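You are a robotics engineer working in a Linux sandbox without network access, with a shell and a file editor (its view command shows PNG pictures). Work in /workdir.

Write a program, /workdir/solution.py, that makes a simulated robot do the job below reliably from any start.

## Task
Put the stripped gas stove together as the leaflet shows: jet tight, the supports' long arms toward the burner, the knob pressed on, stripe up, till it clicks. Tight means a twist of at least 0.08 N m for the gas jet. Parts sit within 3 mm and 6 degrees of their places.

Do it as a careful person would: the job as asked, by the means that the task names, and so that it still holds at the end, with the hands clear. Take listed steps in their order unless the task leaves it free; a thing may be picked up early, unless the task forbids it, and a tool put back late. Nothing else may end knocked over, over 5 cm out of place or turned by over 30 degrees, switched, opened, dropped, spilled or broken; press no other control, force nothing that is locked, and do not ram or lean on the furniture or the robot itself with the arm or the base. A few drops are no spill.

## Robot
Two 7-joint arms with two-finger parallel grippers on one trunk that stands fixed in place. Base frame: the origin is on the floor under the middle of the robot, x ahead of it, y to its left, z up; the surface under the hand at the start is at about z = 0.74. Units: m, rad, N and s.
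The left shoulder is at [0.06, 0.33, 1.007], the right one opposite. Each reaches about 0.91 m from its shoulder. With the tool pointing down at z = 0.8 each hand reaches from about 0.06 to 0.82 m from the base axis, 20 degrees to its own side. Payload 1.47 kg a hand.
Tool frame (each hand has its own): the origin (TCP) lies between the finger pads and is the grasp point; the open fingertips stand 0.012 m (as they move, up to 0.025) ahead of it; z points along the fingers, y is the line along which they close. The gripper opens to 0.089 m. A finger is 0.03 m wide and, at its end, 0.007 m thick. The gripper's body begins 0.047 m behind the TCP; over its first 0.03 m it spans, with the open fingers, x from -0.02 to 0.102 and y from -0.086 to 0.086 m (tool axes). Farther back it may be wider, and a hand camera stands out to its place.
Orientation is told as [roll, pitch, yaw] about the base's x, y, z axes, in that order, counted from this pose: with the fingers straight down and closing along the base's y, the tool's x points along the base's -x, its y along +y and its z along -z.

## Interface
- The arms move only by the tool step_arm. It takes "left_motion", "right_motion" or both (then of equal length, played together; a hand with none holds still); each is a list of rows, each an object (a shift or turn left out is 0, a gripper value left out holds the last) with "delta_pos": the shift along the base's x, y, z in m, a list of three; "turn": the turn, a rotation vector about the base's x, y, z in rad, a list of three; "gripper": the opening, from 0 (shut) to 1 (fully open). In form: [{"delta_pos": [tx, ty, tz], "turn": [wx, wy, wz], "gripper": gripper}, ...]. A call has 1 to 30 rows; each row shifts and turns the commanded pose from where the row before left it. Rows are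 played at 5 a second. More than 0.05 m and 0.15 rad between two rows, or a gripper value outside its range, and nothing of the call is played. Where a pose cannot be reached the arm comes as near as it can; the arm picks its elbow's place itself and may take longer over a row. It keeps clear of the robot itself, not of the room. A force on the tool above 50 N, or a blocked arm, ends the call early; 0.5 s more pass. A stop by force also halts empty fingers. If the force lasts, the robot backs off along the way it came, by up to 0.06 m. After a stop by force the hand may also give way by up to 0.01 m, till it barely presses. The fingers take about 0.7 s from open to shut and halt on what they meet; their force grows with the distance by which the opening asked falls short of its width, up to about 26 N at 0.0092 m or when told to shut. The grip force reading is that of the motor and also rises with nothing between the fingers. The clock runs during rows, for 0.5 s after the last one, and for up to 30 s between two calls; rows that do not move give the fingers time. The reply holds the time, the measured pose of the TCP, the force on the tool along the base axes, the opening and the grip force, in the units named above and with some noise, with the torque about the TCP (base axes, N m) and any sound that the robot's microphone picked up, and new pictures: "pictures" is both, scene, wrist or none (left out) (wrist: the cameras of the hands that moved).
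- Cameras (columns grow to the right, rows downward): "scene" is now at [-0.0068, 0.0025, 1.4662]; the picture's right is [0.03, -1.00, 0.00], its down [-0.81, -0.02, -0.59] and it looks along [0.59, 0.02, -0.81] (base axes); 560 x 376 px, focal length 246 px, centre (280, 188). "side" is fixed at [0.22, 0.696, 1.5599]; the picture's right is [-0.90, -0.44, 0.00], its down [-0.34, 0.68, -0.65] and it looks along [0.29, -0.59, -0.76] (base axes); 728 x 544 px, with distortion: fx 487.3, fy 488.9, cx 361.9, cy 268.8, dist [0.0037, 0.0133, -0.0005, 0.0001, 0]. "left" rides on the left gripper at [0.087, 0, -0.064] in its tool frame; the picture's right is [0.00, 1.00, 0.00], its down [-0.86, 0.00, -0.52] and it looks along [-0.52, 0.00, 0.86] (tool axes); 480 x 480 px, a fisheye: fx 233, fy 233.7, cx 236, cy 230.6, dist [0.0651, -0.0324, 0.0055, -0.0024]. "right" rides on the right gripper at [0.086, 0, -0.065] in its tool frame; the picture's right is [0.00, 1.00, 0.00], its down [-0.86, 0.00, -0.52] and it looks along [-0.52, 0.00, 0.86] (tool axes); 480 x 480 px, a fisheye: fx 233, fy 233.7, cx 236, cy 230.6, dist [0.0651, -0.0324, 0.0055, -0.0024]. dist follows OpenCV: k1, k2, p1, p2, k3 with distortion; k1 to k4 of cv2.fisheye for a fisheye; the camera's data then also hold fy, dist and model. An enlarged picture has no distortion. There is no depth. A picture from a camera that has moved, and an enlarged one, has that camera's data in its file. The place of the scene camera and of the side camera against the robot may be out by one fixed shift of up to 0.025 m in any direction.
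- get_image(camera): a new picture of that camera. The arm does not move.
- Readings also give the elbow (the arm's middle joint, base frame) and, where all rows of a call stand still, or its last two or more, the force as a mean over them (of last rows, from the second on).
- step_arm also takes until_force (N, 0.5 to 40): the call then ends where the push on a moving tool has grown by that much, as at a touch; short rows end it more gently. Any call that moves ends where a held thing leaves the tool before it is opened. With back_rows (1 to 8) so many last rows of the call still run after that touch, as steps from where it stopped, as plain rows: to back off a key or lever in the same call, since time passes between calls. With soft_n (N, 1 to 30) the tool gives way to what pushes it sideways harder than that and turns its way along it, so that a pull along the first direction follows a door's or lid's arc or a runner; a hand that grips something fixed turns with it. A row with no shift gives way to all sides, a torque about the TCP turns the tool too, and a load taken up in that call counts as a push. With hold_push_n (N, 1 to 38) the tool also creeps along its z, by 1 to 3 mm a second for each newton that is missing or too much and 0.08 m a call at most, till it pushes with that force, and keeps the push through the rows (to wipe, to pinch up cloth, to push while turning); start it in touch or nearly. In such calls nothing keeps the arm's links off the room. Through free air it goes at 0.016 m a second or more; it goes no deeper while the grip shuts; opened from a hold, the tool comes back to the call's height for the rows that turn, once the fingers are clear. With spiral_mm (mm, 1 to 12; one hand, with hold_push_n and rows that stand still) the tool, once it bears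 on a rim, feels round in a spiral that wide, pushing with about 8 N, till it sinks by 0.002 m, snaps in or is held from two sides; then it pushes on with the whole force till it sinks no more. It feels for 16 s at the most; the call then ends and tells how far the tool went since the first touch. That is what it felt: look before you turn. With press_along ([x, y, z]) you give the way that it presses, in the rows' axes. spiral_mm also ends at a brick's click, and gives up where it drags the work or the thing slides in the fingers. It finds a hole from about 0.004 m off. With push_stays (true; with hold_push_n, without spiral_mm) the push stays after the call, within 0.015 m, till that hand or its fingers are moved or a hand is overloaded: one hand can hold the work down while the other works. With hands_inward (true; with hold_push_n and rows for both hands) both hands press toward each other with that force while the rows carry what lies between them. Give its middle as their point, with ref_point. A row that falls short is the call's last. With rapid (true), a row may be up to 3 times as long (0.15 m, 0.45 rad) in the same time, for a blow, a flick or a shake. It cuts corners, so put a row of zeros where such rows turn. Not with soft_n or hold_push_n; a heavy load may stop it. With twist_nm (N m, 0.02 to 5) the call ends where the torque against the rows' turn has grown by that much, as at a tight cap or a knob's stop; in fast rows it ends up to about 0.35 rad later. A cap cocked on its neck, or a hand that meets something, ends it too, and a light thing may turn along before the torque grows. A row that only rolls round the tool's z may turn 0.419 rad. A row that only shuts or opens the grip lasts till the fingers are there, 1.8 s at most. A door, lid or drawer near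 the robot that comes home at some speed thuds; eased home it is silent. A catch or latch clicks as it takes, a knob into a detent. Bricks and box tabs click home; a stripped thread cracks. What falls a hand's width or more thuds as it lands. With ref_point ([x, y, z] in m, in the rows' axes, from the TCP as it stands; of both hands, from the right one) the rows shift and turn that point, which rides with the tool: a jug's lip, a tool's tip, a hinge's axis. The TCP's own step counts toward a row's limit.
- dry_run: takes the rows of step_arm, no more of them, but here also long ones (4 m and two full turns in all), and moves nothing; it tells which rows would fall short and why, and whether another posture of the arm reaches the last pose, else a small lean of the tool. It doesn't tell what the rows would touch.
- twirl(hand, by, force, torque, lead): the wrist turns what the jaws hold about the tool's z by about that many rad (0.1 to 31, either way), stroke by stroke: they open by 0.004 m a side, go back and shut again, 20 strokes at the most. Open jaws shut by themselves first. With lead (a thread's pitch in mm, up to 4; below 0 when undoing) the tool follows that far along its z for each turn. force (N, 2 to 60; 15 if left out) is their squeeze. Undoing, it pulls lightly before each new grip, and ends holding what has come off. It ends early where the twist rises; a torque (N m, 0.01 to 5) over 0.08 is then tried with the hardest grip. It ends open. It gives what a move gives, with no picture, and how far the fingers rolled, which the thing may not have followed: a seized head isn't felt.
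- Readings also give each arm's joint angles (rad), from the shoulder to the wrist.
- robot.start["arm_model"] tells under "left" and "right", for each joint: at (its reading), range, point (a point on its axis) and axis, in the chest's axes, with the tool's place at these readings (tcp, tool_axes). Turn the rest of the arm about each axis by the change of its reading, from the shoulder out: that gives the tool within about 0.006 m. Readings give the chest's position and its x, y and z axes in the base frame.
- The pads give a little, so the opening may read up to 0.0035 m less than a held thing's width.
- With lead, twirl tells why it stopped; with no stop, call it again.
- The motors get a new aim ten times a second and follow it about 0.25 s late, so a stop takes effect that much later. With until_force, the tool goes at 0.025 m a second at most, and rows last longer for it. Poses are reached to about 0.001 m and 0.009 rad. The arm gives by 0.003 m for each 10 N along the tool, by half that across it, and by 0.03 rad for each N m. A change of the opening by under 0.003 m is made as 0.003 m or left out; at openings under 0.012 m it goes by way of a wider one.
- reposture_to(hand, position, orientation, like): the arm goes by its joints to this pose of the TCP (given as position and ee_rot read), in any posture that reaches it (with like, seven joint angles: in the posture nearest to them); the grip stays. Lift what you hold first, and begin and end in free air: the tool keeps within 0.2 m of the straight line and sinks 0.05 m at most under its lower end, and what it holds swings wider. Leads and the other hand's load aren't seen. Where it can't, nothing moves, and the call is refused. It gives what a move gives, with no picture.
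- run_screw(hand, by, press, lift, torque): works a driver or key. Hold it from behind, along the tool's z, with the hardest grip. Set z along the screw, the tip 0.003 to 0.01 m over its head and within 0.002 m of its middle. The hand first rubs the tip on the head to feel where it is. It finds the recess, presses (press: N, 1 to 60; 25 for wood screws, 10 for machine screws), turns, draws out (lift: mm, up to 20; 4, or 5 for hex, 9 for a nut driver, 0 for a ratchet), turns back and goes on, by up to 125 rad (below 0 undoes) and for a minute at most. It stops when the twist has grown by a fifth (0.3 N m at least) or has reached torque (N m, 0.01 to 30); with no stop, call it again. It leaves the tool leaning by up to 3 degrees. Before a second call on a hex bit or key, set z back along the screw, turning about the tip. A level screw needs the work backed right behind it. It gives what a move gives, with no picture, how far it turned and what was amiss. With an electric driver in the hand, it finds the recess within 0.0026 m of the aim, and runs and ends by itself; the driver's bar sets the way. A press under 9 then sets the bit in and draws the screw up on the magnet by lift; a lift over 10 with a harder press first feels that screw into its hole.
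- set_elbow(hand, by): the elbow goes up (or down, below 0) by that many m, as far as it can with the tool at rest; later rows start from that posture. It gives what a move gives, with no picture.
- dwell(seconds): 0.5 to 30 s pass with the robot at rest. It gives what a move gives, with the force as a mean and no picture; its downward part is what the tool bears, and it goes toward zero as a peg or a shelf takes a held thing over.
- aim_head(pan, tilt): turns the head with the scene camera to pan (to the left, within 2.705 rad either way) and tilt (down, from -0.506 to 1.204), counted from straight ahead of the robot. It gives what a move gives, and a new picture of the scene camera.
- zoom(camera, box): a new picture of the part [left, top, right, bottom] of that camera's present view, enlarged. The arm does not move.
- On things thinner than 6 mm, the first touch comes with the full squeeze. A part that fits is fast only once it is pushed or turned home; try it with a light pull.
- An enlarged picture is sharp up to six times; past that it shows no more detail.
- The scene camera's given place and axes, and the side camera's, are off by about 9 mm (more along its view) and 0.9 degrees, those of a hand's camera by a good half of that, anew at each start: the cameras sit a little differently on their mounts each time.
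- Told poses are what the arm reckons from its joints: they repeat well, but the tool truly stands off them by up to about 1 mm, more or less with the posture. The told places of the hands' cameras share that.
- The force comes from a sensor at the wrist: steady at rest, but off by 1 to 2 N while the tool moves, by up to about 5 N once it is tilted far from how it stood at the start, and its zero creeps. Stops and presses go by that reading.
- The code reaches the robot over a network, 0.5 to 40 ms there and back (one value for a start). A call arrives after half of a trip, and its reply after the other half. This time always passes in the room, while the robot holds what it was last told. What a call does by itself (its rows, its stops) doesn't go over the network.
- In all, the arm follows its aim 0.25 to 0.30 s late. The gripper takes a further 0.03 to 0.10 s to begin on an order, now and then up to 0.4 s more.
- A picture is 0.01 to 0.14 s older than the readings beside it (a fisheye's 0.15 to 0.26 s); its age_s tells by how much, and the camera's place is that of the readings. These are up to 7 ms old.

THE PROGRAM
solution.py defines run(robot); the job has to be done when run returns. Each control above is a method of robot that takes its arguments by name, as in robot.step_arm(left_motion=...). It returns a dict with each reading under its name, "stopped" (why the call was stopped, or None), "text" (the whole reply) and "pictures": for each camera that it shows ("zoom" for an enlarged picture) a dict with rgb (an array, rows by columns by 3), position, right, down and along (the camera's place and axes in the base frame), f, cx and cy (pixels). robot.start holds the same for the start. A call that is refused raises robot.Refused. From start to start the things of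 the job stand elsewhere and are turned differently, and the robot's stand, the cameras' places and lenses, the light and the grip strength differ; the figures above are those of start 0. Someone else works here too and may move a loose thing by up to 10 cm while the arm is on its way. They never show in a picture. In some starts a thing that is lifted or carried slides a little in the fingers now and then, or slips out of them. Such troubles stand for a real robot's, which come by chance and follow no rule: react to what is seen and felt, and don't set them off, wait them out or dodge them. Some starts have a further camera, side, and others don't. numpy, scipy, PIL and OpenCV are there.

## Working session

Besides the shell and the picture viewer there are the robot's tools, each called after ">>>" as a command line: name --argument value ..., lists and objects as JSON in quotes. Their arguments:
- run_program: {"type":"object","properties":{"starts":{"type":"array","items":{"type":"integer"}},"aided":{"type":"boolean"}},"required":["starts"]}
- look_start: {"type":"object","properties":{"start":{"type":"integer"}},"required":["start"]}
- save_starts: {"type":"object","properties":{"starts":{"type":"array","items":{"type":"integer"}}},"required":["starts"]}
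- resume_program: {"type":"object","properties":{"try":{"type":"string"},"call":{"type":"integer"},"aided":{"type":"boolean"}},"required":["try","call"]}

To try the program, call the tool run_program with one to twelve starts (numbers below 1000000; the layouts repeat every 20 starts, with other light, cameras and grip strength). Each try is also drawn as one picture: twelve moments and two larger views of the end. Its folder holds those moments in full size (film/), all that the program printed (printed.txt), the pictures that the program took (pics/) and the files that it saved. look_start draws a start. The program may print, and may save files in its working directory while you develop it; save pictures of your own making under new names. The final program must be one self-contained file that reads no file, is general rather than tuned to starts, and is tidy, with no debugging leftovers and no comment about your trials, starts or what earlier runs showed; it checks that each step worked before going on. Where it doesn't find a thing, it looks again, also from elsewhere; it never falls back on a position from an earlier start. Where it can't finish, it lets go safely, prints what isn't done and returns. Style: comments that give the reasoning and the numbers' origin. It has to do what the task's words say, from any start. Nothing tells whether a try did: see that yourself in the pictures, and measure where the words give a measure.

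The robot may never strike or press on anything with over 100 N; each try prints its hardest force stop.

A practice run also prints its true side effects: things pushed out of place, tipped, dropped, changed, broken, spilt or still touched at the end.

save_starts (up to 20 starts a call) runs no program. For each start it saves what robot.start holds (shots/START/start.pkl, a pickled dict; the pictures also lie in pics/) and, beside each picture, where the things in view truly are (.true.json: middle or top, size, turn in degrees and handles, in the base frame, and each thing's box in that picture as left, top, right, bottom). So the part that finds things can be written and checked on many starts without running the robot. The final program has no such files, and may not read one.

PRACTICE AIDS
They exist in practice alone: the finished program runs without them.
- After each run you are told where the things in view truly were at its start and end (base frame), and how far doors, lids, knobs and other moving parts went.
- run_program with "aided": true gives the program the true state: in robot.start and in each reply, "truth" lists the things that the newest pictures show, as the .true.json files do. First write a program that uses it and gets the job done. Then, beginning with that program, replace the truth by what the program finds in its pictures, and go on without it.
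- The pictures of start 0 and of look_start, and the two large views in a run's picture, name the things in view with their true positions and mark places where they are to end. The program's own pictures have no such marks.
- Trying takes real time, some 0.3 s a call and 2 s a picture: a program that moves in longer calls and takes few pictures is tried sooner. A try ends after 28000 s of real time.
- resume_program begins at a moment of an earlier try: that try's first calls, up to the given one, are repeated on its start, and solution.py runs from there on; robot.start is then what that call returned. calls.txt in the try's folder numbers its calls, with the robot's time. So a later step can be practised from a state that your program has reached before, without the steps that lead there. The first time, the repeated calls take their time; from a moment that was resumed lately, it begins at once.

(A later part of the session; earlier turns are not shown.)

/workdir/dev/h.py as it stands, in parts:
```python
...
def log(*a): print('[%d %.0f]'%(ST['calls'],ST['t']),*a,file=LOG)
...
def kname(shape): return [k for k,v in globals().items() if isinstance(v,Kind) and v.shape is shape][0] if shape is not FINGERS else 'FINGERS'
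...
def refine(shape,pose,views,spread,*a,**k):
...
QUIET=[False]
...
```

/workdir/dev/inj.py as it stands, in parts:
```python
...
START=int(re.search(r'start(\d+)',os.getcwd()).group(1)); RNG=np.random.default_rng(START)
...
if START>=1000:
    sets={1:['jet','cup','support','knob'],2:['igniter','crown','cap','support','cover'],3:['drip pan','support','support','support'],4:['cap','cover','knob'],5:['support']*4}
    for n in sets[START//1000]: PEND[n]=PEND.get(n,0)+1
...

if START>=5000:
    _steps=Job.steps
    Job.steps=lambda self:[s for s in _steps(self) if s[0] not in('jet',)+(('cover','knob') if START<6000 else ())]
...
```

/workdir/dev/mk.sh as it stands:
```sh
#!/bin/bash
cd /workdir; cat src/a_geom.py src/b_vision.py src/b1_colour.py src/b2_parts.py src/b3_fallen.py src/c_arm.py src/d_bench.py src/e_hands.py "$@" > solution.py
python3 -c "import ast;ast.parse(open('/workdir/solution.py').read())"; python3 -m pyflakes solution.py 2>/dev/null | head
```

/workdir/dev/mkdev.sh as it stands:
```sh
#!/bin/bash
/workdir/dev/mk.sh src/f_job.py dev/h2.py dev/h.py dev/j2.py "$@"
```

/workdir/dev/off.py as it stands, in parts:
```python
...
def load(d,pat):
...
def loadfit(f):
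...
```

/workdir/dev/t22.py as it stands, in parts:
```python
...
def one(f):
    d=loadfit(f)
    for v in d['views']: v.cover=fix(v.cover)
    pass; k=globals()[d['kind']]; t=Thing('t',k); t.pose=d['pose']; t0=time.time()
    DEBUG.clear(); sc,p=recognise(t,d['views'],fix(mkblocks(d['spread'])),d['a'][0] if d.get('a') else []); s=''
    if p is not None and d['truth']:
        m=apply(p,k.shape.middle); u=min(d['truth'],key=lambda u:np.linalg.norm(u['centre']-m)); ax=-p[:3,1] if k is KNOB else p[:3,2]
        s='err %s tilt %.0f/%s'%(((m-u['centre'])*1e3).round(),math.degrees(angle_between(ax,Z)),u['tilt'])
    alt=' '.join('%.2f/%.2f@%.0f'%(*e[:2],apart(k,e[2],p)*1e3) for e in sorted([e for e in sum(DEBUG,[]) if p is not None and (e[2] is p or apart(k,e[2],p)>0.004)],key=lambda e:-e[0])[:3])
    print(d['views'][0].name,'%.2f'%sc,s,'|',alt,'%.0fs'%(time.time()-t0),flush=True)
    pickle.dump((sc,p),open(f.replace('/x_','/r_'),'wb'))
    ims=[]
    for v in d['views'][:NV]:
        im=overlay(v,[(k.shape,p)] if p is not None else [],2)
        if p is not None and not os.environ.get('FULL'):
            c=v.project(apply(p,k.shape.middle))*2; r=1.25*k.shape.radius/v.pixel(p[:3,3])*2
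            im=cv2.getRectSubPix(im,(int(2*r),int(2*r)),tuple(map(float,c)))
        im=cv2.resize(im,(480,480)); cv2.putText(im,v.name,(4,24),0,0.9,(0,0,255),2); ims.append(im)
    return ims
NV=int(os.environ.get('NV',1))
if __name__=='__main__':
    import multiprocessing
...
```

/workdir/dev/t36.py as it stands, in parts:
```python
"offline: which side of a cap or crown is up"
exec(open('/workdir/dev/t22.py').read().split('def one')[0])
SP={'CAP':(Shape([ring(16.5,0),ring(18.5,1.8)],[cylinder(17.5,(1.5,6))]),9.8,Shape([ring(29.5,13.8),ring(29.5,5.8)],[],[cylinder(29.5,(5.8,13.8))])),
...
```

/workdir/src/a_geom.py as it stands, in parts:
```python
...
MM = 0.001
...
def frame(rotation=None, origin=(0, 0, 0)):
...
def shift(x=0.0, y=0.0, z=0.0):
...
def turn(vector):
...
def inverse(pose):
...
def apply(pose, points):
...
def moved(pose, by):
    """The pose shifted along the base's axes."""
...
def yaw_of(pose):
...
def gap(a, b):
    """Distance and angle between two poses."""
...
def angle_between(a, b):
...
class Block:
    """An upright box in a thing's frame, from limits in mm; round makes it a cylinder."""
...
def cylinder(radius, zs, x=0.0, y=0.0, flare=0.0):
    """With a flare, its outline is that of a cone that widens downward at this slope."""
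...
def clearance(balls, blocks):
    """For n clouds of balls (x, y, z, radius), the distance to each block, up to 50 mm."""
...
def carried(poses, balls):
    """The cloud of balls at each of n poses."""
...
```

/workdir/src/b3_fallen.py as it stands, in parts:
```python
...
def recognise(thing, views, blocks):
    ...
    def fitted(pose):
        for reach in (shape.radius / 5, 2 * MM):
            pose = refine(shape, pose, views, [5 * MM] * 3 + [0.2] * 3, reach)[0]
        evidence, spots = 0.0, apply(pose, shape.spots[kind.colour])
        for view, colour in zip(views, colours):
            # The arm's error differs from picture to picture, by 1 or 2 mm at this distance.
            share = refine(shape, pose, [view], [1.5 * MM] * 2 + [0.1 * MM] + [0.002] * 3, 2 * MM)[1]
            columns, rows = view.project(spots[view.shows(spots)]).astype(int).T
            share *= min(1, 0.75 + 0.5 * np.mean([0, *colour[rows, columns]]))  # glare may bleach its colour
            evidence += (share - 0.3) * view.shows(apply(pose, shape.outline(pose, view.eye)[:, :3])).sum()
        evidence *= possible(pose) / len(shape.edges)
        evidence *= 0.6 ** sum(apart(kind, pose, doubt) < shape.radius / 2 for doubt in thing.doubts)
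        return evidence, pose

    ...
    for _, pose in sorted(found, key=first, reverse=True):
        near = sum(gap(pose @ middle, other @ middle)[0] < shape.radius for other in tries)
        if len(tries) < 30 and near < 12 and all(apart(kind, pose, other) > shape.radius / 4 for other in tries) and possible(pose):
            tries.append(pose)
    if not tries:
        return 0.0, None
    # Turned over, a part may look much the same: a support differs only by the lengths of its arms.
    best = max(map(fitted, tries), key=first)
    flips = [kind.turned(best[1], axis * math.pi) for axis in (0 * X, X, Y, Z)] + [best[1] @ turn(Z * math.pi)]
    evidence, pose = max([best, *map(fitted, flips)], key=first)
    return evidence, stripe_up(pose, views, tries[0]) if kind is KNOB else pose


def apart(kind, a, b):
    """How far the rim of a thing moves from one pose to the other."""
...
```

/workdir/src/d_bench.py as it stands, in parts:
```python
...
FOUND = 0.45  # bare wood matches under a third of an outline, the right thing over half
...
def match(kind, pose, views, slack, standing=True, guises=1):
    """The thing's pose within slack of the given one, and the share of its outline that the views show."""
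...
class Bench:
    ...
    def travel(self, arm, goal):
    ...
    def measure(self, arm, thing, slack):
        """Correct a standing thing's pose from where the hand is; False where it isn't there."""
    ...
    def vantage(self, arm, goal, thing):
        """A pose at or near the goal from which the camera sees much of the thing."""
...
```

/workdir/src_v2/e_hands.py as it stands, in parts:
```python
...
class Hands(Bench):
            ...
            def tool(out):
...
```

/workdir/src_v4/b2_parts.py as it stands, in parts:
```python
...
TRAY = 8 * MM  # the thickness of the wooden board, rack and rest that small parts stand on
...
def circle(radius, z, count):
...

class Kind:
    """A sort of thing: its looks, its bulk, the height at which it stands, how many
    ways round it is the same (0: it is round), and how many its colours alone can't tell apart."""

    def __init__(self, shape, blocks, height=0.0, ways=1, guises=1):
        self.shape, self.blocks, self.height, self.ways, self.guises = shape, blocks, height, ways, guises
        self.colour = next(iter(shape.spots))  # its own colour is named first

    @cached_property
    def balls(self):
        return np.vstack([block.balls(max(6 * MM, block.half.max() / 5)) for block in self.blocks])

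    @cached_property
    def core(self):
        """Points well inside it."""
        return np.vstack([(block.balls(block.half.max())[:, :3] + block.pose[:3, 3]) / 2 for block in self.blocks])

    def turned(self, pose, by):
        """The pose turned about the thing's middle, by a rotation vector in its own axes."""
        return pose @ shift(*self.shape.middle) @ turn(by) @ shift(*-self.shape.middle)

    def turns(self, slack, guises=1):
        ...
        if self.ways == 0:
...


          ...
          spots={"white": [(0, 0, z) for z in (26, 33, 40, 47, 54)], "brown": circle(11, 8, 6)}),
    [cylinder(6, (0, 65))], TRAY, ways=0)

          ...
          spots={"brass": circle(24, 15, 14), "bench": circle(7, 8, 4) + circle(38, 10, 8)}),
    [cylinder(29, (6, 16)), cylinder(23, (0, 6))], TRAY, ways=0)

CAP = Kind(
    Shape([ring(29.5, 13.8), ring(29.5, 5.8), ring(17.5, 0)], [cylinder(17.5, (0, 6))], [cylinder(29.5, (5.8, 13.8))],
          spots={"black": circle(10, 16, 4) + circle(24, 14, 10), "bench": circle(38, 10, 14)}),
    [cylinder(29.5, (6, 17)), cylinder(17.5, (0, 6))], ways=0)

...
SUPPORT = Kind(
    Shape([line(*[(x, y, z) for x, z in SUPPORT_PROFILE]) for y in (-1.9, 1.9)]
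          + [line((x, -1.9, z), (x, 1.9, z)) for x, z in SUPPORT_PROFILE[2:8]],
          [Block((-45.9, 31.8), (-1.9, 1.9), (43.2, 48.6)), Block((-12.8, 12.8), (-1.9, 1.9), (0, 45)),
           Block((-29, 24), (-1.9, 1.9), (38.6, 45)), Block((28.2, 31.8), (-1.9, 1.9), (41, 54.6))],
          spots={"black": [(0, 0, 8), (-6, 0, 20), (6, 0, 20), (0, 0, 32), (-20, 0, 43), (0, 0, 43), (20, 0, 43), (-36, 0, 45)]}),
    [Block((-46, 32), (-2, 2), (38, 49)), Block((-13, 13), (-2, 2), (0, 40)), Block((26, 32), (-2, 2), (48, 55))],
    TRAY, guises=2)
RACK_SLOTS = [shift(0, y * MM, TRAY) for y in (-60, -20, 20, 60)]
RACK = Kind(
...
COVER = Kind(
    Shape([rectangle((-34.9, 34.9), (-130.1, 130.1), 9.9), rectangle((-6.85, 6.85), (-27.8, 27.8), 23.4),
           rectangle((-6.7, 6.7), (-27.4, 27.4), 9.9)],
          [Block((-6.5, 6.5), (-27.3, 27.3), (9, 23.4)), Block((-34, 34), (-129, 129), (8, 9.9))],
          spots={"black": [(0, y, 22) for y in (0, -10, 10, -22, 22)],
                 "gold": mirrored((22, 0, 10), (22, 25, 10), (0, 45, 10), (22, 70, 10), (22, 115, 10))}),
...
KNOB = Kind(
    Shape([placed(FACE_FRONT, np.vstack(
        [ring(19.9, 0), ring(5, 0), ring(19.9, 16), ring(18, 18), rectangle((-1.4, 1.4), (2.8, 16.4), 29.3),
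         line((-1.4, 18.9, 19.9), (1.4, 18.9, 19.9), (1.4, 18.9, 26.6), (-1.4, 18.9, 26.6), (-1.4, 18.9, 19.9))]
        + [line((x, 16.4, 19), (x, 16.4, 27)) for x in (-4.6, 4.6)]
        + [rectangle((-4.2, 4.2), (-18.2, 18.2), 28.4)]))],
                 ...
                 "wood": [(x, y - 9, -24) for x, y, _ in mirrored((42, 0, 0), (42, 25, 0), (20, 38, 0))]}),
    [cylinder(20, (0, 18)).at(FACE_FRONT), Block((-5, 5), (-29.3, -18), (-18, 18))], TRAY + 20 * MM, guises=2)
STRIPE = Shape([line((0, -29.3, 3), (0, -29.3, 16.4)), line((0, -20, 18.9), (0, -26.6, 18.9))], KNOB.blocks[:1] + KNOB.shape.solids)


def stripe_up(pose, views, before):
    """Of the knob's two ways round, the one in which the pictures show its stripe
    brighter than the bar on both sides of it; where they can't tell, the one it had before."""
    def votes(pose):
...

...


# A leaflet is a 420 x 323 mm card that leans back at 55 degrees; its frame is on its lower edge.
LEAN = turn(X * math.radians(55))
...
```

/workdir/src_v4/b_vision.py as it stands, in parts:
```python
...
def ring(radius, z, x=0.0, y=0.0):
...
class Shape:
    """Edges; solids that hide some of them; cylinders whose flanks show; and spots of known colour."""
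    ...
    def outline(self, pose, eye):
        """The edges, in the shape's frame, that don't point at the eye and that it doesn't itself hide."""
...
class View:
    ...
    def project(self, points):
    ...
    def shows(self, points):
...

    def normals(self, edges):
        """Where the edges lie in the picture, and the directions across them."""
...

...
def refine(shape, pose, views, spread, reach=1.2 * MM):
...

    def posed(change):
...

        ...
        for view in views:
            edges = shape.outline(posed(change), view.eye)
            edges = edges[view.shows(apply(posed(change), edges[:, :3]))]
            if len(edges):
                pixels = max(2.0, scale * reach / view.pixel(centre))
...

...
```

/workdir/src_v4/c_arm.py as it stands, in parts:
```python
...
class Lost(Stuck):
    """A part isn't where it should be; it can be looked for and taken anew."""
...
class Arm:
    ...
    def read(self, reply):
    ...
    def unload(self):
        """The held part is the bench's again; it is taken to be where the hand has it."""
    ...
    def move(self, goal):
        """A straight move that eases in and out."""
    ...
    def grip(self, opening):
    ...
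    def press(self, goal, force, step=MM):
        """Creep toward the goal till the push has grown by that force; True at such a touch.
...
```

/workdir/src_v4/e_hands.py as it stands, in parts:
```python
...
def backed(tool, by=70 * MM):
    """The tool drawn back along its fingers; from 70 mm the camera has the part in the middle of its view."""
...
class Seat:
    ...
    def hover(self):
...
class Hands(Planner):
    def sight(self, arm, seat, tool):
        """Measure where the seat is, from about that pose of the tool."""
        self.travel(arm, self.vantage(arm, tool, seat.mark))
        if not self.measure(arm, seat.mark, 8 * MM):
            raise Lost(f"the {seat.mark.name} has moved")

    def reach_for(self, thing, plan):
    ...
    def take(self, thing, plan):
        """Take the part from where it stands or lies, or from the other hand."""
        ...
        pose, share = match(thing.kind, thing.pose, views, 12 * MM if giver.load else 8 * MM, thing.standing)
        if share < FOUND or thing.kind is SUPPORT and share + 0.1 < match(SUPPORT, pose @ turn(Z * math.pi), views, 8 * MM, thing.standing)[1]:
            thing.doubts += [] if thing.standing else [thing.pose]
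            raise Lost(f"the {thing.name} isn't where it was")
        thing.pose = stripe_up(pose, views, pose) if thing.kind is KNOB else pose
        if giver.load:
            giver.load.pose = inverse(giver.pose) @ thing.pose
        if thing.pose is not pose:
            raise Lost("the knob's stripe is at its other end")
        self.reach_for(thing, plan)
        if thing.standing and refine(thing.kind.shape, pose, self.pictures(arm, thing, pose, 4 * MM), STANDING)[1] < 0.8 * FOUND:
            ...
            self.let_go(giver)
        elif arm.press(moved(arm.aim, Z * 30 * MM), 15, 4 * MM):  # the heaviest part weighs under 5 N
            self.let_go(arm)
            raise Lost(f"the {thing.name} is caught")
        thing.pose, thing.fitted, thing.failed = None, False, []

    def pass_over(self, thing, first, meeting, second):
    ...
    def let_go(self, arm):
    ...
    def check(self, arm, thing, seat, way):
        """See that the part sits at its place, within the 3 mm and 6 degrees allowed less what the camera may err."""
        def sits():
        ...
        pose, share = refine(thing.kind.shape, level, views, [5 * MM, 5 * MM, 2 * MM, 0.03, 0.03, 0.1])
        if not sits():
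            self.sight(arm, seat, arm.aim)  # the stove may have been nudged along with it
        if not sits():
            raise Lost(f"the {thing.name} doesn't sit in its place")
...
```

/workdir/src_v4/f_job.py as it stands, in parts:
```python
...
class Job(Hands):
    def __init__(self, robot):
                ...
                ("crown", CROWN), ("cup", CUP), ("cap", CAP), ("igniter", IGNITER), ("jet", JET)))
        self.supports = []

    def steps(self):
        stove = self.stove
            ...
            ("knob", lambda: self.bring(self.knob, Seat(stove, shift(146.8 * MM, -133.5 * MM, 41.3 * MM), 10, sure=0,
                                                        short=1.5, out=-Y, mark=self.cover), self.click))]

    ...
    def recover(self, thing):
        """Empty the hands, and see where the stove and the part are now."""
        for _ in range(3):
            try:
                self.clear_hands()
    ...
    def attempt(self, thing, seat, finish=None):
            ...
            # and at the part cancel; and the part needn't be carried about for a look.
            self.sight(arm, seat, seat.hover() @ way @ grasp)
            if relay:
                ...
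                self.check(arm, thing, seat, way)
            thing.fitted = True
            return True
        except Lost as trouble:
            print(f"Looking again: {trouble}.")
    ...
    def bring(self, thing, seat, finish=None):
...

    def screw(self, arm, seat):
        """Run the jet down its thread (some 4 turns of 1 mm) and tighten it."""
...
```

```bash
cd /workdir && python3 - <<'E'
def sub(f,a,b,n=1):
    s=open(f).read(); assert s.count(a)==n,(f,a,s.count(a)); open(f,'w').write(s.replace(a,b))
sub('src/b2_parts.py',"Shape([ring(29.5, 13.8), ring(29.5, 5.8), ring(17.5, 0)], [cylinder(17.5, (0, 6))], [cylinder(29.5, (5.8, 13.8))],",
"Shape([ring(29.5, 13.8), ring(29.5, 5.8), ring(18.5, 1.8), ring(16.5, 0)], [cylinder(17.5, (1.5, 6))],\n          [cylinder(29.5, (5.8, 13.8))],")
sub('src/b2_parts.py',"[cylinder(29.5, (6, 17)), cylinder(17.5, (0, 6))], ways=0)","[cylinder(29.5, (6, 17)), cylinder(18, (0, 6))], ways=0)")
E
cat > dev/t37.py <<'E'
"offline: pose against its twin"
exec(open('/workdir/dev/t22.py').read().split('def one')[0])
def flip(z): return shift(z=2*z*MM)@turn(X*math.pi)
TW={'CAP':flip(9.8),'CROWN':flip(11.1),'IGNITER':flip(29),'SUPPORT':turn(Z*math.pi)}
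def ev(shape,pose,V):
    pose,share=refine(shape,pose,V,[2*MM]*3+[0.05]*3,2*MM)
    return (share-0.3)*sum(v.shows(apply(pose,shape.outline(pose,v.eye)[:,:3])).sum() for v in V)/len(V),share
def one(f):
    try: d=loadfit(f)
    except Exception: return
    k=globals()[d['kind']]; p=d['pose']; V=d['views']
    if len(V)<2: return
    a,s0=ev(k.shape,p,V)
    if s0<0.45: return
    b,s1=ev(k.shape,p@TW[d['kind']],V)
    m=apply(p,k.shape.middle); tr=d['truth'] and min(d['truth'],key=lambda u:np.linalg.norm(u['centre']-m))
    return f[5:].replace('_start',':')[:-4],'%.0f %.2f | %.0f %.2f'%(a,s0,b,s1),round(b-a),'tilt %.0f/%s'%(math.degrees(angle_between(p[:3,2],Z)),tr and tr['tilt']),'yaw %.0f/%s'%(math.degrees(yaw_of(p)),tr and tr['yaw'])
if __name__=='__main__':
    import multiprocessing
    for a in sys.argv[1:]:
        fs=sorted(glob.glob(a))
        with multiprocessing.get_context('fork').Pool(2) as P: R=[r for r in P.map(one,fs,1) if r]
        R.sort(key=lambda r:-r[2]); print(a,len(R),np.percentile([r[2] for r in R],[5,25,50,75,95]))
        for r in R[:8]: print('  ',*r)
        for r in [r for r in R[8:] if 'SUPP' not in a and not r[3].startswith(('tilt 0/','tilt 1/','tilt 2/'))][:10]: print('  *',*r)
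E
OMP_NUM_THREADS=1 python3 dev/t37.py 'runs/*/f_*_CAP.pkl' 'runs/*/f_*_CROWN.pkl' 'runs/*/f_*_IGNITER.pkl' 'runs/0[23]*/f_*_SUPPORT.pkl'
```

```text
runs/*/f_*_CAP.pkl 68 [-30.   -29.   -28.   -25.75 -19.  ]
   031:4016/f_055_CAP 37 0.81 | 56 0.65 19 tilt 0/180 yaw -157/44.0
   031:2004/f_067_CAP 39 0.81 | 24 0.44 -15 tilt 0/0 yaw -37/-71.0
   030:2004/f_064_CAP 37 0.77 | 20 0.42 -16 tilt 0/0 yaw 5/-47.0
   012:108/f_050_CAP 48 0.93 | 30 0.47 -19 tilt 0/0 yaw 1/163.0
   030:2004/f_063_CAP 38 0.79 | 19 0.41 -19 tilt 0/0 yaw 3/-47.0
   031:4016/f_051_CAP 68 0.69 | 47 0.90 -21 tilt 176/180 yaw 155/44.0
   029:5009/f_046_CAP 33 0.73 | 10 0.36 -23 tilt 1/0 yaw 50/151.0
   031:2004/f_065_CAP 38 0.79 | 15 0.39 -23 tilt 0/0 yaw -11/-45.0
  * 031:4016/f_064_CAP 34 0.87 | 5 0.33 -29 tilt 90/90 yaw 180/0.0
  * 031:4016/f_047_CAP 91 0.88 | 41 0.90 -49 tilt 180/180 yaw -50/43.0
  * 031:4016/f_063_CAP 96 0.86 | 45 0.89 -51 tilt 180/180 yaw -110/44.0
  * 031:4016/f_059_CAP 95 0.90 | 40 0.89 -55 tilt 180/180 yaw 162/44.0
runs/*/f_*_CROWN.pkl 69 [-53. -49. -46. -43. -38.]
   030:4017/f_052_CROWN 30 0.53 | -2 0.29 -33 tilt 0/0 yaw -61/-138.0
   030:4017/f_051_CROWN 34 0.56 | -0 0.30 -35 tilt 0/0 yaw -46/-138.0
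   029:5008/f_037_CROWN 28 0.49 | -8 0.26 -36 tilt 0/0 yaw -1/-88.0
   029:5005/f_041_CROWN 60 0.70 | 21 0.41 -38 tilt 0/0 yaw -64/-150.0
   031:200/f_042_CROWN 51 0.64 | 13 0.37 -38 tilt 0/0 yaw -114/149.0
   029:5016/f_040_CROWN 53 0.66 | 14 0.37 -39 tilt 0/0 yaw -47/-134.0
   027:211/f_045_CROWN 61 0.71 | 22 0.41 -40 tilt 0/0 yaw -60/-149.0
   027:211/f_046_CROWN 61 0.71 | 20 0.40 -41 tilt 0/0 yaw -60/-149.0
runs/*/f_*_IGNITER.pkl 75 [-33.3 -31.  -28.  -24.  -16. ]
   012:108/f_026_IGNITER 24 0.61 | 13 0.59 -11 tilt 0/0 yaw -0/-88.0
   030:4017/f_029_IGNITER 28 0.66 | 13 0.54 -15 tilt 0/0 yaw -0/-85.0
   030:4017/f_030_IGNITER 28 0.66 | 13 0.53 -15 tilt 0/0 yaw -4/-85.0
   030:2004/f_032_IGNITER 45 0.89 | 29 0.83 -16 tilt 0/0 yaw -20/-134.0
   030:4017/f_028_IGNITER 29 0.67 | 13 0.53 -16 tilt 0/0 yaw -0/-85.0
   028:13/f_023_IGNITER 34 0.74 | 15 0.58 -19 tilt 0/0 yaw 0/-90.0
   022:127/f_028_IGNITER 28 0.70 | 7 0.53 -20 tilt 0/0 yaw -1/-90.0
   031:4016/f_022_IGNITER 35 0.76 | 15 0.57 -20 tilt 0/0 yaw -0/-88.0
runs/0[23]*/f_*_SUPPORT.pkl 293 [-34.4 -29.  -23.  -13.    8.4]
   031:200/f_062_SUPPORT 23 0.57 | 59 0.92 36 tilt 0/0 yaw 97/-82.0
   031:126/f_053_SUPPORT 28 0.60 | 57 0.88 30 tilt 0/0 yaw 97/-83.0
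   031:4016/f_078_SUPPORT 21 0.55 | 50 0.84 29 tilt 0/0 yaw 83/-97.0
   031:4016/f_086_SUPPORT 16 0.49 | 45 0.84 29 tilt 0/0 yaw 44/-136.0
   031:4016/f_070_SUPPORT 25 0.57 | 53 0.84 28 tilt 0/0 yaw 83/-97.0
   031:126/f_054_SUPPORT 29 0.61 | 56 0.86 26 tilt 0/0 yaw 97/-83.0
   031:200/f_071_SUPPORT 20 0.51 | 46 0.80 26 tilt 0/0 yaw 97/-82.0
   031:4016/f_071_SUPPORT 24 0.56 | 49 0.81 25 tilt 0/0 yaw 84/-97.0
```

```bash
cd /workdir && python3 - <<'E'
def sub(f,a,b,n=1):
    s=open(f).read(); assert s.count(a)==n,(f,a,s.count(a)); open(f,'w').write(s.replace(a,b))
P='src/b2_parts.py'
sub(P,'''    """A sort of thing: its looks, its bulk, the height at which it stands, how many
    ways round it is the same (0: it is round), and how many its colours alone can't tell apart."""

    def __init__(self, shape, blocks, height=0.0, ways=1, guises=1):
        self.shape, self.blocks, self.height, self.ways, self.guises = shape, blocks, height, ways, guises
''','''    """A sort of thing: its looks, its bulk, the height at which it stands, how many ways round
    it is the same (0: it is round), how many its colours alone can't tell apart, and its twin:
    the half turn after which most of its outline is the same again."""

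    def __init__(self, shape, blocks, height=0.0, ways=1, guises=1, twin=None):
        self.shape, self.blocks, self.height = shape, blocks, height
        self.ways, self.guises, self.twin = ways, guises, twin
''')
sub(P,'''class Kind:''','''def upside_down(z):
    """A half turn about a level axis at that height."""
    return shift(z=2 * z * MM) @ turn(X * math.pi)


class Kind:''')
sub(P,"[cylinder(6, (0, 65))], TRAY, ways=0)","[cylinder(6, (0, 65))], TRAY, ways=0, twin=upside_down(29))")
sub(P,"cylinder(23, (0, 6))], TRAY, ways=0)","cylinder(23, (0, 6))], TRAY, ways=0, twin=upside_down(11.1))")
sub(P,"cylinder(18, (0, 6))], ways=0)","cylinder(18, (0, 6))], ways=0, twin=upside_down(9.8))")
sub(P,"    TRAY, guises=2)\nRACK_SLOTS","    TRAY, guises=2, twin=turn(Z * math.pi))\nRACK_SLOTS")
sub(P,"Block((-5, 5), (-29.3, -18), (-18, 18))], TRAY + 20 * MM, guises=2)","Block((-5, 5), (-29.3, -18), (-18, 18))],\n    TRAY + 20 * MM, guises=2, twin=turn(Y * math.pi))")
s=open(P).read(); i=s.index('\n\ndef stripe_up'); j=s.index('# A leaflet is')
s=s[:i]+'\n'+s[j:]
s+='''
CHANCE = 0.3  # the share of an outline that is found where the thing isn't


def outline_votes(shape, pose, views):
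    """Each bit of outline that the views show counts for the pose, each that is missing against it."""
    pose, share = refine(shape, pose, views, [2 * MM] * 3 + [0.05] * 3, 2 * MM)
    return (share - CHANCE) * np.mean([len(view.visible(shape, pose)) for view in views])


def stripe_votes(shape, pose, views):
    """Each bit of the knob's stripe counts that is brighter than the bar on both sides of it."""
    count = 0.0
    for view in views:
        spots = view.visible(shape, pose)[:, :3] + 3.3 * MM * np.array([[0 * X], [X], [-X]])
        columns, rows = np.clip(np.rint(view.project(apply(pose, spots))), 0, view.size - 1).astype(int).T
        light = view.rgb[rows, columns].sum(2)
        count += ((light[:, 0] > 1.3 * light[:, 1:].max(1)) - CHANCE).sum()
    return count


def right_way(kind, pose, views, before):
    """Of a pose and its twin, the one that the views speak for; within a margin, the one that it had before."""
    votes, shape, margin = (stripe_votes, STRIPE, 0.3) if kind is KNOB else (outline_votes, kind.shape, 5)
    return pose if kind.twin is None else max(
        (pose, pose @ kind.twin), key=lambda way: votes(shape, way, views) - margin * gap(way, before)[1] / math.pi)
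'''
open(P,'w').write(s)
V='src/b_vision.py'
sub(V,'''    def normals(self, edges):''','''    def visible(self, shape, pose):
        """The edges of the shape at that pose which this picture can show, in the shape's frame."""
        edges = shape.outline(pose, self.eye)
        return edges[self.shows(apply(pose, edges[:, :3]))]

    def normals(self, edges):''')
sub(V,'''            edges = shape.outline(posed(change), view.eye)
            edges = edges[view.shows(apply(posed(change), edges[:, :3]))]
''','''            edges = view.visible(shape, posed(change))
''')
F='src/b3_fallen.py'
sub(F,"evidence += (share - 0.3) * view.shows(apply(pose, shape.outline(pose, view.eye)[:, :3])).sum()","evidence += (share - CHANCE) * len(view.visible(shape, pose))")
sub(F,'''    flips = [kind.turned(best[1], axis * math.pi) for axis in (0 * X, X, Y, Z)] + [best[1] @ turn(Z * math.pi)]
''','''    flips = [kind.turned(best[1], axis * math.pi) for axis in (0 * X, X, Y, Z)]
    flips += [] if kind.twin is None else [best[1] @ kind.twin]
''')
sub(F,"return evidence, stripe_up(pose, views, tries[0]) if kind is KNOB else pose","return evidence, right_way(kind, pose, views, tries[0]) if kind is KNOB else pose  # only its stripe tells")
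H='src/e_hands.py'
sub(H,'''        if share < FOUND or thing.kind is SUPPORT and share + 0.1 < match(SUPPORT, pose @ turn(Z * math.pi), views, 8 * MM, thing.standing)[1]:
            thing.doubts += [] if thing.standing else [thing.pose]
            raise Lost(f"the {thing.name} isn't where it was")
        thing.pose = stripe_up(pose, views, pose) if thing.kind is KNOB else pose
        if giver.load:
            giver.load.pose = inverse(giver.pose) @ thing.pose
        if thing.pose is not pose:
            raise Lost("the knob's stripe is at its other end")
''','''        believed = thing.pose
        if share > FOUND:
            thing.pose = right_way(thing.kind, pose, views, pose)
        if giver.load:
            giver.load.pose = inverse(giver.pose) @ thing.pose
        if share <= FOUND or thing.pose is not pose:
            thing.doubts += [] if thing.standing else [believed]
            raise Lost(f"the {thing.name} isn't as it was")
''')
sub(H,'''        elif arm.press(moved(arm.aim, Z * 30 * MM), 15, 4 * MM):  # the heaviest part weighs under 5 N
            self.let_go(arm)
            raise Lost(f"the {thing.name} is caught")
        thing.pose, thing.fitted, thing.failed = None, False, []
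''','''        else:
            self.lift(arm)
        thing.pose, thing.fitted, thing.failed = None, False, []

    def lift(self, arm):
        """Raise the part just taken by 30 mm. One that has fallen may lie under
        an overhang, such as a support's arm; it is first drawn out sideways."""
        thing, start, steps = arm.load.thing, arm.aim, []
        if not thing.standing:
            asides = np.array([0 * X] + [point for radius in (12, 24, 40) for point in circle(radius, 2, 12)]) * MM
            path = [(0, 0), (0.5, 0)] + [(1, up) for up in np.arange(0, 0.07, 5 * MM)]
            balls, blocks = arm.balls(), self.blocks(thing)
            rooms = np.array([clearance(carried([moved(start, s * aside + Z * up) for aside in asides], balls), blocks)
                              for s, up in path])
            pinched = np.maximum(0, np.minimum(2 * MM, rooms[0] - MM) - rooms).sum((0, 2))
            aside = asides[(pinched + np.linalg.norm(asides, axis=1) / 20).argmin()]
            steps = [(aside, 8, 2 * MM)] if aside.any() else []
        for by, force, step in steps + [(Z * 30 * MM, 15, 4 * MM)]:  # the heaviest part weighs under 5 N
            if arm.press(moved(arm.aim, by), force, step):
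                self.let_go(arm)
                raise Lost(f"the {thing.name} is caught")
''')
sub(H,'''    def sight(self, arm, seat, tool):
        """Measure where the seat is, from about that pose of the tool."""
        self.travel(arm, self.vantage(arm, tool, seat.mark))
        if not self.measure(arm, seat.mark, 8 * MM):
            raise Lost(f"the {seat.mark.name} has moved")
''','''    def sight(self, arm, mark, tool):
        """Measure where the stove is by that part of it, from about that pose of the tool."""
        self.travel(arm, self.vantage(arm, tool, mark))
        if not self.measure(arm, mark, 8 * MM):
            raise Lost(f"the {mark.name} has moved")
''')
sub(H,"self.sight(arm, seat, arm.aim)  # the","self.sight(arm, seat.mark, arm.aim)  # the")
sub(H,'''        if not sits():
            raise Lost(f"the {thing.name} doesn't sit in its place")
''','''        if not sits() or right_way(thing.kind, pose, views, pose) is not pose:
            raise Lost(f"the {thing.name} doesn't sit in its place")
''')
J='src/f_job.py'
sub(J,"self.sight(arm, seat, seat.hover() @ way @ grasp)","self.sight(arm, seat.mark, seat.hover() @ way @ grasp)")
sub(J,'''        self.supports = []

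''','''        self.supports = []  # those that aren't in their slots yet
        self.placings = {}  # for each part that has been put in, how that was done
        self.suspects = []  # the parts that a mishap may have knocked out of their places again

''')
sub(J,'''short=1.5, out=-Y, mark=self.cover), self.click))]''','''short=1.5, out=-Y, mark=self.cover), self.click)),
            ("the last look", self.inspect)]''')
sub(J,'''        """Empty the hands, and see where the stove and the part are now."""
''','''        """Empty the hands, and see where the stove and the part are now."""
        self.suspects = [part for part in self.placings if part.kind in (CAP, SUPPORT, COVER) and part is not thing]
''')
sub(J,'''            thing.fitted = True
            return True
''','''            thing.fitted, self.placings[thing] = True, (arm, seat, way, grasp)
            return True
''')
sub(J,'''    def screw(self, arm, seat):''','''    def inspect(self):
        """After a mishap, check anew the parts that lie loose on top; what is under them can't have moved alone."""
        for thing in self.suspects:
            arm, seat, way, grasp = self.placings[thing]
            try:
                viewpoint = backed(seat.pose() @ way @ grasp)
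                self.sight(arm, self.pan, viewpoint)
                self.travel(arm, viewpoint)
                self.check(arm, thing, seat, way)
            except Lost as trouble:
                print(f"Looking again: {trouble}.")
                self.recover(thing)
                self.bring(thing, seat)

    def screw(self, arm, seat):''')
E
grep -n "stripe_up" src/*.py dev/h*.py dev/j2.py; cat dev/t30.py; cat dev/t33.py | head -30
```

```text
"offline: recognise on saved examinations, with a verdict"
exec(open('/workdir/dev/t22.py').read().split('def one')[0])
def fixb(L):
    out=[]
    for b in L:
        if np.allclose(b.half[:2],[0.1675,0.131]): out+=[c.at(b.pose@shift(-0.0205,0,-b.half[2])) for c in STOVE.blocks[7:10]]
        else: out.append(b)
    return out
def one(f):
    d=loadfit(f); k=globals()[d['kind']]; t=Thing('t',k); t.pose=d['pose']; t0=time.time(); twins=d["a"][0] if d.get("a") else []
    blocks=mkblocks(d['spread'])
    if twins and isinstance(twins[0],np.ndarray): ign=[b.at(p) for p in twins for b in k.blocks]
    else: ign=[b for b in blocks if k is SUPPORT and any(np.allclose(b.half,c.half) for c in k.blocks)]
    if f.split('/')[1]<'030':
        blocks=fixb(blocks)
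        for v in d['views']:
            v.cover=fixb(v.cover); v.forget(v.cover[:9]+ign,2.2*k.shape.radius*v.focal/(v.eye[2]-TABLE-0.06))
    t.doubts=[]; DEBUG.clear(); sc,p=recognise(t,d['views'],blocks); s=''
    v=d['views'][0]; c=v.rays(v.size/2.); c=v.eye+c*(0.77-v.eye[2])/c[2]
    T=[u for u in d['truth'] if not any(b.distance(np.array(u['centre']))<0.004 for b in ign)]
    off=min([np.abs(u['centre']-c)[:2].max() for u in T]+[9])*1e3; verdict='-'
    if p is not None and d['truth']:
        m=apply(p,k.shape.middle); u=min(T or d['truth'],key=lambda u:np.linalg.norm(u['centre']-m)); ax=-p[:3,1] if k is KNOB else p[:3,2]
        tl=math.degrees(angle_between(ax,Z)); e=np.linalg.norm(m-u['centre'])*1e3
        ok=e<8 and abs(tl-u['tilt'])<12; verdict='ok' if ok else 'WRONG' if e<25 else 'GHOST'
        s='err %s tilt %.0f/%s'%(((m-u['centre'])*1e3).round(),tl,u['tilt'])
    alt=' '.join('%.2f/%.2f@%.0f'%(*e[:2],apart(k,e[2],p)*1e3) for e in sorted([e for e in sum(DEBUG,[]) if p is not None and (e[2] is p or apart(k,e[2],p)>0.004)],key=lambda e:-e[0])[:2])
    print(f[5:].replace('_start',':').replace('.pkl',''),'%.2f'%sc,verdict,'off %.0f'%off,s,'|',alt,'%.0fs'%(time.time()-t0),flush=True)
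    pickle.dump((sc,p),open(f.replace('/x_','/r_'),'wb'))
if __name__=='__main__':
    fs=[f for a in sys.argv[1:] for f in sorted(glob.glob(a))]
    with multiprocessing.get_context('fork').Pool(2) as P: P.map(one,fs,1)
"offline: plans for the fallen things of saved states"
exec(open('/workdir/dev/t25.py').read())
def ps(p): return '(%.0f %.0f %.0f t%.0f)'%(*(p[:3,3]*1e3),math.degrees(angle_between(p[:3,2],Z)))
def one(f):
    d,n=f.rsplit('/state_'); B=restore(d,int(n[:-4])); out=[]
    for t in B.things:
        if t.standing or t.fitted or t.pose is None: continue
        if t.kind is SUPPORT:
            free=[Seat(B.pan,sl,13) for sl in SLOTS if not any(u.kind is SUPPORT and u.fitted and gap(u.pose,B.pan.pose@sl)[0]<0.01 for u in B.things)]
            if not free: continue
            seat=max(free,key=lambda z:gap(z.pose(),B.rack.pose)[0])
        else: seat=B.seats[t.name]
        t0=time.time(); p=B.plan(t,t.pose,seat); r=B.relay(t,seat) if p.cost>30 else None
        k=B.takes([q for a in B.arms.values() for q in B.pinches(a,t)],t,t.pose)
        dr=''
        if not k:
            class Done(Exception): pass
            def tv(a,g): raise Done('%s at %s lean %.0f'%(a.side,(apply(inverse(B.stove.pose),apply(g,Z*tip_lead(0)))*1e3).round(),math.degrees(angle_between(g[:3,2],-Z))))
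            B.travel=tv
            for a in B.arms.values(): a.grip=lambda o:None
            try: B.drag(t)
            except (Done,Lost) as e: dr=str(e)
        print(dr,d[5:],n[:-4],t.name,ps(t.pose),'stove',(apply(inverse(B.stove.pose),t.middle())*1e3).round(),'plan',pname(p),'relay',r and '%.1f/%.0f'%(r[0].hold.width*1e3,r[0].cost),'pinches',len(k),sorted({round(q.hold.width*1e3,1) for q in k}),'%.0fs'%(time.time()-t0),flush=True)
if __name__=='__main__':
    fs=[f for a in sys.argv[1:] for f in sorted(glob.glob(a))]
    with multiprocessing.get_context('fork').Pool(2) as P: P.map(one,fs,1)
```

```bash
cd /workdir && python3 - <<'E'
s=open('dev/inj.py').read()
s=s.replace("5:['support']*4}","5:['support']*4,6:['cover'],7:['igniter','crown','cap','cup'],8:['jet','igniter','crown','knob']}")
s=s.replace("if START>=5000:\n","if START//1000==5:\n")
s+='''
if START//1000==6:
    _steps=Job.steps
    def knock(self):
        for thing,by in ((self.cap,(0.06,0.0)),([t for t in self.placings if t.kind is SUPPORT][1],(-0.03,0.02))):
            arm,seat,way,grasp=self.placings[thing]; pose=thing.pose
            plan=self.plan(thing,thing.pose,seat); self.take(thing,plan); a=plan.arm
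            a.move(moved(a.aim,[*by,0.03])); a.unload(); a.grip(plan.hold.opening); a.move(backed(a.aim))
            thing.pose,thing.fitted=pose,True; log('KNOCKED',thing.name)
    def steps(self):
        s=_steps(self); return s[:-1]+[('knock',lambda:knock(self))]+s[-1:]
    Job.steps=steps
'''
open('dev/inj.py','w').write(s)
s=open('dev/h.py').read()
s+='''
_rw=right_way
def right_way(kind,pose,views,before):
    q=QUIET[0]; QUIET[0]=True; p=_rw(kind,pose,views,before); QUIET[0]=q
    if p is not pose: log(' TWIN',kname(kind.shape))
    return p
'''
open('dev/h.py','w').write(s)
E
dev/mkdev.sh dev/inj.py; cat dev/t25.py | head -30
```

```text
"offline: planning from a saved state"
import sys
exec(open('/workdir/dev/t20.py').read().split("if __name__")[0])
def restore(d,n):
    r=Fake(); r.start=pickle.load(open(d+'/start.pkl','rb')); B=Job(r)
    for a in B.arms.values(): setq(a,parked(a.side))
    calls,T,M=pickle.load(open(d+'/state_%03d.pkl'%n,'rb'))
    for i,(name,pose,score,fitted,ins,standing) in enumerate(T):
        if i>=len(B.things): B.add(name,SUPPORT)
        t=B.things[i]; t.pose,t.score,t.fitted,t.standing=pose,score,fitted,standing
        if ins: B.supports.append(t)
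    for s,a in B.arms.items(): a.mount=M[s]
    st=B.stove
    B.seats={'jet':Seat(st,shift(z=.030),9),'igniter':Seat(st,shift(.041,0,.022),19),'drip pan':Seat(st,shift(z=.053),34),'cup':Seat(st,shift(z=.030),39),'crown':Seat(st,shift(z=.0745),7),'cap':Seat(st,shift(z=.0845),6),
      'cover':Seat(st,shift(.1532,0,.070),8),'knob':Seat(st,shift(.1468,-.1335,.0413),10,out=-Y)}
    return B
def why(B,t,seat):
    for a in B.arms.values():
        P=B.pinches(a,t)
        if not P: print(a.side,'no pinches'); continue
        tools=np.array([t.pose@p.grasp for p in P]); q,ok=a.chain.solve(tools); ok2=a.chain.solve([backed(x) for x in tools])[1]
        room=np.array([a.room(q[i:i+1],hand_balls(p.hold.opening),B.blocks(t)).min() for i,p in enumerate(P)])
        print(a.side,'pinches',len(P),'reached',ok.sum(),(ok&ok2).sum(),'free',(room>0.3*MM).sum(),'both',(ok&ok2&(room>0.3*MM)).sum(),'takes',len(B.takes(P,t,t.pose)),'puts',len(B.puts(a,t,seat)))
```

>>> run_program --starts '[4016,6001,7012,8018]' --aided true

```text
start 4016: the program ran to its end; ended at 2343 s after 1432 calls; force stops 0; side effects: none; picture: runs/032_start4016/film.png
truly, at the start (base frame, m): stripped gas stove middle [0.531, 0.19, 0.779], turned -90.0 degrees; spark igniter middle [0.377, 0.442, 0.78], turned -88.0 degrees; drip pan middle [0.588, 0.514, 0.754], turned 158.0 degrees; burner cup middle [0.497, -0.082, 0.766], turned 167.0 degrees; burner crown middle [0.371, 0.577, 0.756], turned -88.0 degrees; burner cap middle [0.468, -0.174, 0.748], turned 15.0 degrees; canister bay cover middle [0.727, -0.02, 0.753], turned -180.0 degrees; pan support middle [0.55, -0.208, 0.775], turned -97.0 degrees; pan support middle [0.59, -0.212, 0.775], turned -97.0 degrees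; pan support middle [0.63, -0.217, 0.775], turned -97.0 degrees; pan support middle [0.669, -0.222, 0.775], turned -97.0 degrees; gas jet middle [0.375, 0.492, 0.757], turned -88.0 degrees; gas knob middle [0.382, -0.038, 0.768], turned -124.0 degrees; knob rest middle [0.387, -0.041, 0.746], turned -124.0 degrees; support rack middle [0.609, -0.222, 0.751], turned -97.0 degrees
truly, at the end (base frame, m): stripped gas stove middle [0.53, 0.19, 0.779], turned -90.0 degrees; spark igniter middle [0.536, 0.171, 0.794], turned -118.0 degrees; drip pan middle [0.535, 0.212, 0.807], turned -90.0 degrees; burner cup middle [0.537, 0.211, 0.795], turned -164.0 degrees; burner crown middle [0.536, 0.211, 0.823], turned -126.0 degrees; burner cap middle [0.537, 0.211, 0.833], turned 70.0 degrees; canister bay cover middle [0.535, 0.058, 0.823], turned -90.0 degrees; pan support middle [0.475, 0.272, 0.823], turned 135.0 degrees; pan support middle [0.595, 0.272, 0.823], turned 45.0 degrees; pan support middle [0.476, 0.153, 0.823], turned -135.0 degrees; pan support middle [0.595, 0.153, 0.823], turned -45.0 degrees; gas jet middle [0.536, 0.211, 0.779], turned -117.0 degrees; gas knob middle [0.388, 0.064, 0.781], turned -90.0 degrees; burner parts board middle [0.374, 0.517, 0.753], turned -88.0 degrees; upper baking plate middle [0.42, -0.607, 0.766], turned -90.0 degrees; heat cover middle [0.592, -0.45, 0.751], turned -90.0 degrees
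Looking again: the cap slipped from the fingers.
Looking again: the cover slipped from the fingers.
Looking again: the knob slipped from the fingers.
Looking again: the support doesn't sit in its place.
The stove is together.

start 6001: the program ran to its end; ended at 2662 s after 1566 calls; force stops 0; side effects: none; picture: runs/032_start6001/film.png
truly, at the start (base frame, m): stripped gas stove middle [0.481, 0.19, 0.779], turned -90.0 degrees; spark igniter middle [0.316, 0.452, 0.78], turned -87.0 degrees; drip pan middle [0.503, 0.507, 0.754], turned -90.0 degrees; burner cup middle [0.586, -0.317, 0.766], turned -8.0 degrees; burner crown middle [0.309, 0.587, 0.756], turned -87.0 degrees; burner cap middle [0.364, -0.252, 0.748], turned 148.0 degrees; canister bay cover middle [0.492, -0.045, 0.753], turned -90.0 degrees; pan support middle [0.561, -0.131, 0.775], turned -124.0 degrees; pan support middle [0.595, -0.153, 0.775], turned -124.0 degrees; pan support middle [0.628, -0.175, 0.775], turned -124.0 degrees; pan support middle [0.661, -0.198, 0.775], turned -124.0 degrees; gas jet middle [0.314, 0.502, 0.757], turned -87.0 degrees; gas knob middle [0.304, -0.147, 0.768], turned -87.0 degrees; knob rest middle [0.31, -0.146, 0.746], turned -87.0 degrees; support rack middle [0.607, -0.17, 0.751], turned -124.0 degrees
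truly, at the end (base frame, m): stripped gas stove middle [0.48, 0.19, 0.779], turned -90.0 degrees; spark igniter middle [0.485, 0.17, 0.794], turned -117.0 degrees; drip pan middle [0.486, 0.211, 0.807], turned -90.0 degrees; burner cup middle [0.486, 0.211, 0.795], turned 48.0 degrees; burner crown middle [0.486, 0.212, 0.823], turned -154.0 degrees; burner cap middle [0.546, 0.211, 0.804], turned -164.0 degrees; canister bay cover middle [0.485, 0.057, 0.823], turned -90.0 degrees; pan support middle [0.427, 0.271, 0.823], turned 135.0 degrees; pan support middle [0.545, 0.152, 0.823], turned -45.0 degrees; pan support middle [0.426, 0.152, 0.823], turned -135.0 degrees; pan support middle [0.5, 0.263, 0.798], turned 12.0 degrees; gas jet middle [0.486, 0.211, 0.779], turned -103.0 degrees; gas knob middle [0.337, 0.064, 0.781], turned -90.0 degrees; burner parts board middle [0.312, 0.527, 0.753], turned -87.0 degrees; upper baking plate middle [0.37, -0.607, 0.766], turned -90.0 degrees; heat cover middle [0.542, -0.45, 0.751], turned -90.0 degrees
Looking again: the cover slipped from the fingers.
Looking again: the cap doesn't sit in its place.
Stopped: the cap isn't to be found. Not done: the last look.

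start 7012: the program ran to its end; ended at 1309 s after 871 calls; force stops 0; side effects: none; picture: runs/032_start7012/film.png
truly, at the start (base frame, m): stripped gas stove middle [0.513, 0.166, 0.779], turned -180.0 degrees; spark igniter middle [0.421, 0.396, 0.78], turned -83.0 degrees; drip pan middle [0.667, 0.524, 0.754], turned -6.0 degrees; burner cup middle [0.483, -0.173, 0.766], turned -111.0 degrees; burner crown middle [0.404, 0.53, 0.756], turned -83.0 degrees; burner cap middle [0.493, -0.263, 0.748], turned 75.0 degrees; canister bay cover middle [0.542, -0.045, 0.753], turned -90.0 degrees; pan support middle [0.591, -0.146, 0.775], turned -102.0 degrees; pan support middle [0.63, -0.155, 0.775], turned -102.0 degrees; pan support middle [0.669, -0.163, 0.775], turned -102.0 degrees; pan support middle [0.708, -0.172, 0.775], turned -102.0 degrees; gas jet middle [0.415, 0.446, 0.757], turned -83.0 degrees; gas knob middle [0.383, -0.148, 0.768], turned -111.0 degrees; knob rest middle [0.388, -0.15, 0.746], turned -111.0 degrees; support rack middle [0.648, -0.166, 0.751], turned -102.0 degrees; heat cover middle [0.592, -0.45, 0.751], turned -90.0 degrees
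truly, at the end (base frame, m): stripped gas stove middle [0.512, 0.166, 0.779], turned -180.0 degrees; spark igniter middle [0.493, 0.16, 0.794], turned -100.0 degrees; drip pan middle [0.534, 0.161, 0.807], turned -179.0 degrees; burner cup middle [0.534, 0.16, 0.795], turned 143.0 degrees; burner crown middle [0.534, 0.161, 0.823], turned -143.0 degrees; burner cap middle [0.534, 0.16, 0.833], turned 162.0 degrees; canister bay cover middle [0.38, 0.158, 0.823], turned -180.0 degrees; pan support middle [0.474, 0.22, 0.823], turned 136.0 degrees; pan support middle [0.592, 0.221, 0.823], turned 46.0 degrees; pan support middle [0.475, 0.101, 0.823], turned -135.0 degrees; pan support middle [0.594, 0.102, 0.823], turned -45.0 degrees; gas jet middle [0.533, 0.16, 0.779], turned -51.0 degrees; gas knob middle [0.385, 0.307, 0.781], turned -180.0 degrees; burner parts board middle [0.412, 0.471, 0.753], turned -83.0 degrees; upper baking plate middle [0.42, -0.607, 0.766], turned -90.0 degrees; heat cover middle [0.592, -0.45, 0.751], turned -90.0 degrees
Looking again: the igniter slipped from the fingers.
Looking again: the cup slipped from the fingers.
Looking again: the crown slipped from the fingers.
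Looking again: the cap slipped from the fingers.
The stove is together.

start 8018: the program ran to its end; ended at 1717 s after 1155 calls; force stops 0; side effects: none; picture: runs/032_start8018/film.png
truly, at the start (base frame, m): stripped gas stove middle [0.466, 0.141, 0.779], turned -7.0 degrees; spark igniter middle [0.32, 0.38, 0.78], turned -95.0 degrees; drip pan middle [0.533, 0.459, 0.754], turned -90.0 degrees; burner cup middle [0.757, -0.154, 0.766], turned -46.0 degrees; burner crown middle [0.331, 0.514, 0.756], turned -95.0 degrees; burner cap middle [0.351, -0.384, 0.748], turned -20.0 degrees; canister bay cover middle [0.525, -0.077, 0.753], turned -87.0 degrees; pan support middle [0.487, -0.245, 0.775], turned -62.0 degrees; pan support middle [0.522, -0.226, 0.775], turned -62.0 degrees; pan support middle [0.557, -0.207, 0.775], turned -62.0 degrees; pan support middle [0.592, -0.188, 0.775], turned -62.0 degrees; gas jet middle [0.325, 0.429, 0.757], turned -95.0 degrees; gas knob middle [0.406, -0.194, 0.768], turned -97.0 degrees; knob rest middle [0.412, -0.195, 0.746], turned -97.0 degrees; support rack middle [0.543, -0.223, 0.751], turned -62.0 degrees; leaflet middle [0.776, 0.229, 0.873], turned -93.0 degrees
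truly, at the end (base frame, m): stripped gas stove middle [0.464, 0.142, 0.779], turned -7.0 degrees; spark igniter middle [0.484, 0.146, 0.794], turned -127.0 degrees; drip pan middle [0.443, 0.15, 0.807], turned -7.0 degrees; burner cup middle [0.443, 0.15, 0.795], turned 52.0 degrees; burner crown middle [0.443, 0.15, 0.823], turned 48.0 degrees; burner cap middle [0.444, 0.15, 0.833], turned 45.0 degrees; canister bay cover middle [0.595, 0.132, 0.823], turned 173.0 degrees; pan support middle [0.391, 0.216, 0.823], turned 128.0 degrees; pan support middle [0.509, 0.202, 0.823], turned 38.0 degrees; pan support middle [0.495, 0.084, 0.823], turned -52.0 degrees; pan support middle [0.377, 0.097, 0.823], turned -142.0 degrees; gas jet middle [0.444, 0.15, 0.779], turned -26.0 degrees; gas knob middle [0.572, -0.014, 0.781], turned -7.0 degrees; burner parts board middle [0.327, 0.454, 0.753], turned -95.0 degrees; upper baking plate middle [0.37, -0.657, 0.766], turned -90.0 degrees; heat cover middle [0.542, -0.5, 0.751], turned -90.0 degrees
Looking again: the jet slipped from the fingers.
Looking again: the igniter slipped from the fingers.
Looking again: the crown slipped from the fingers.
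Looking again: the support doesn't sit in its place.
Looking again: the knob slipped from the fingers.
The stove is together.
```

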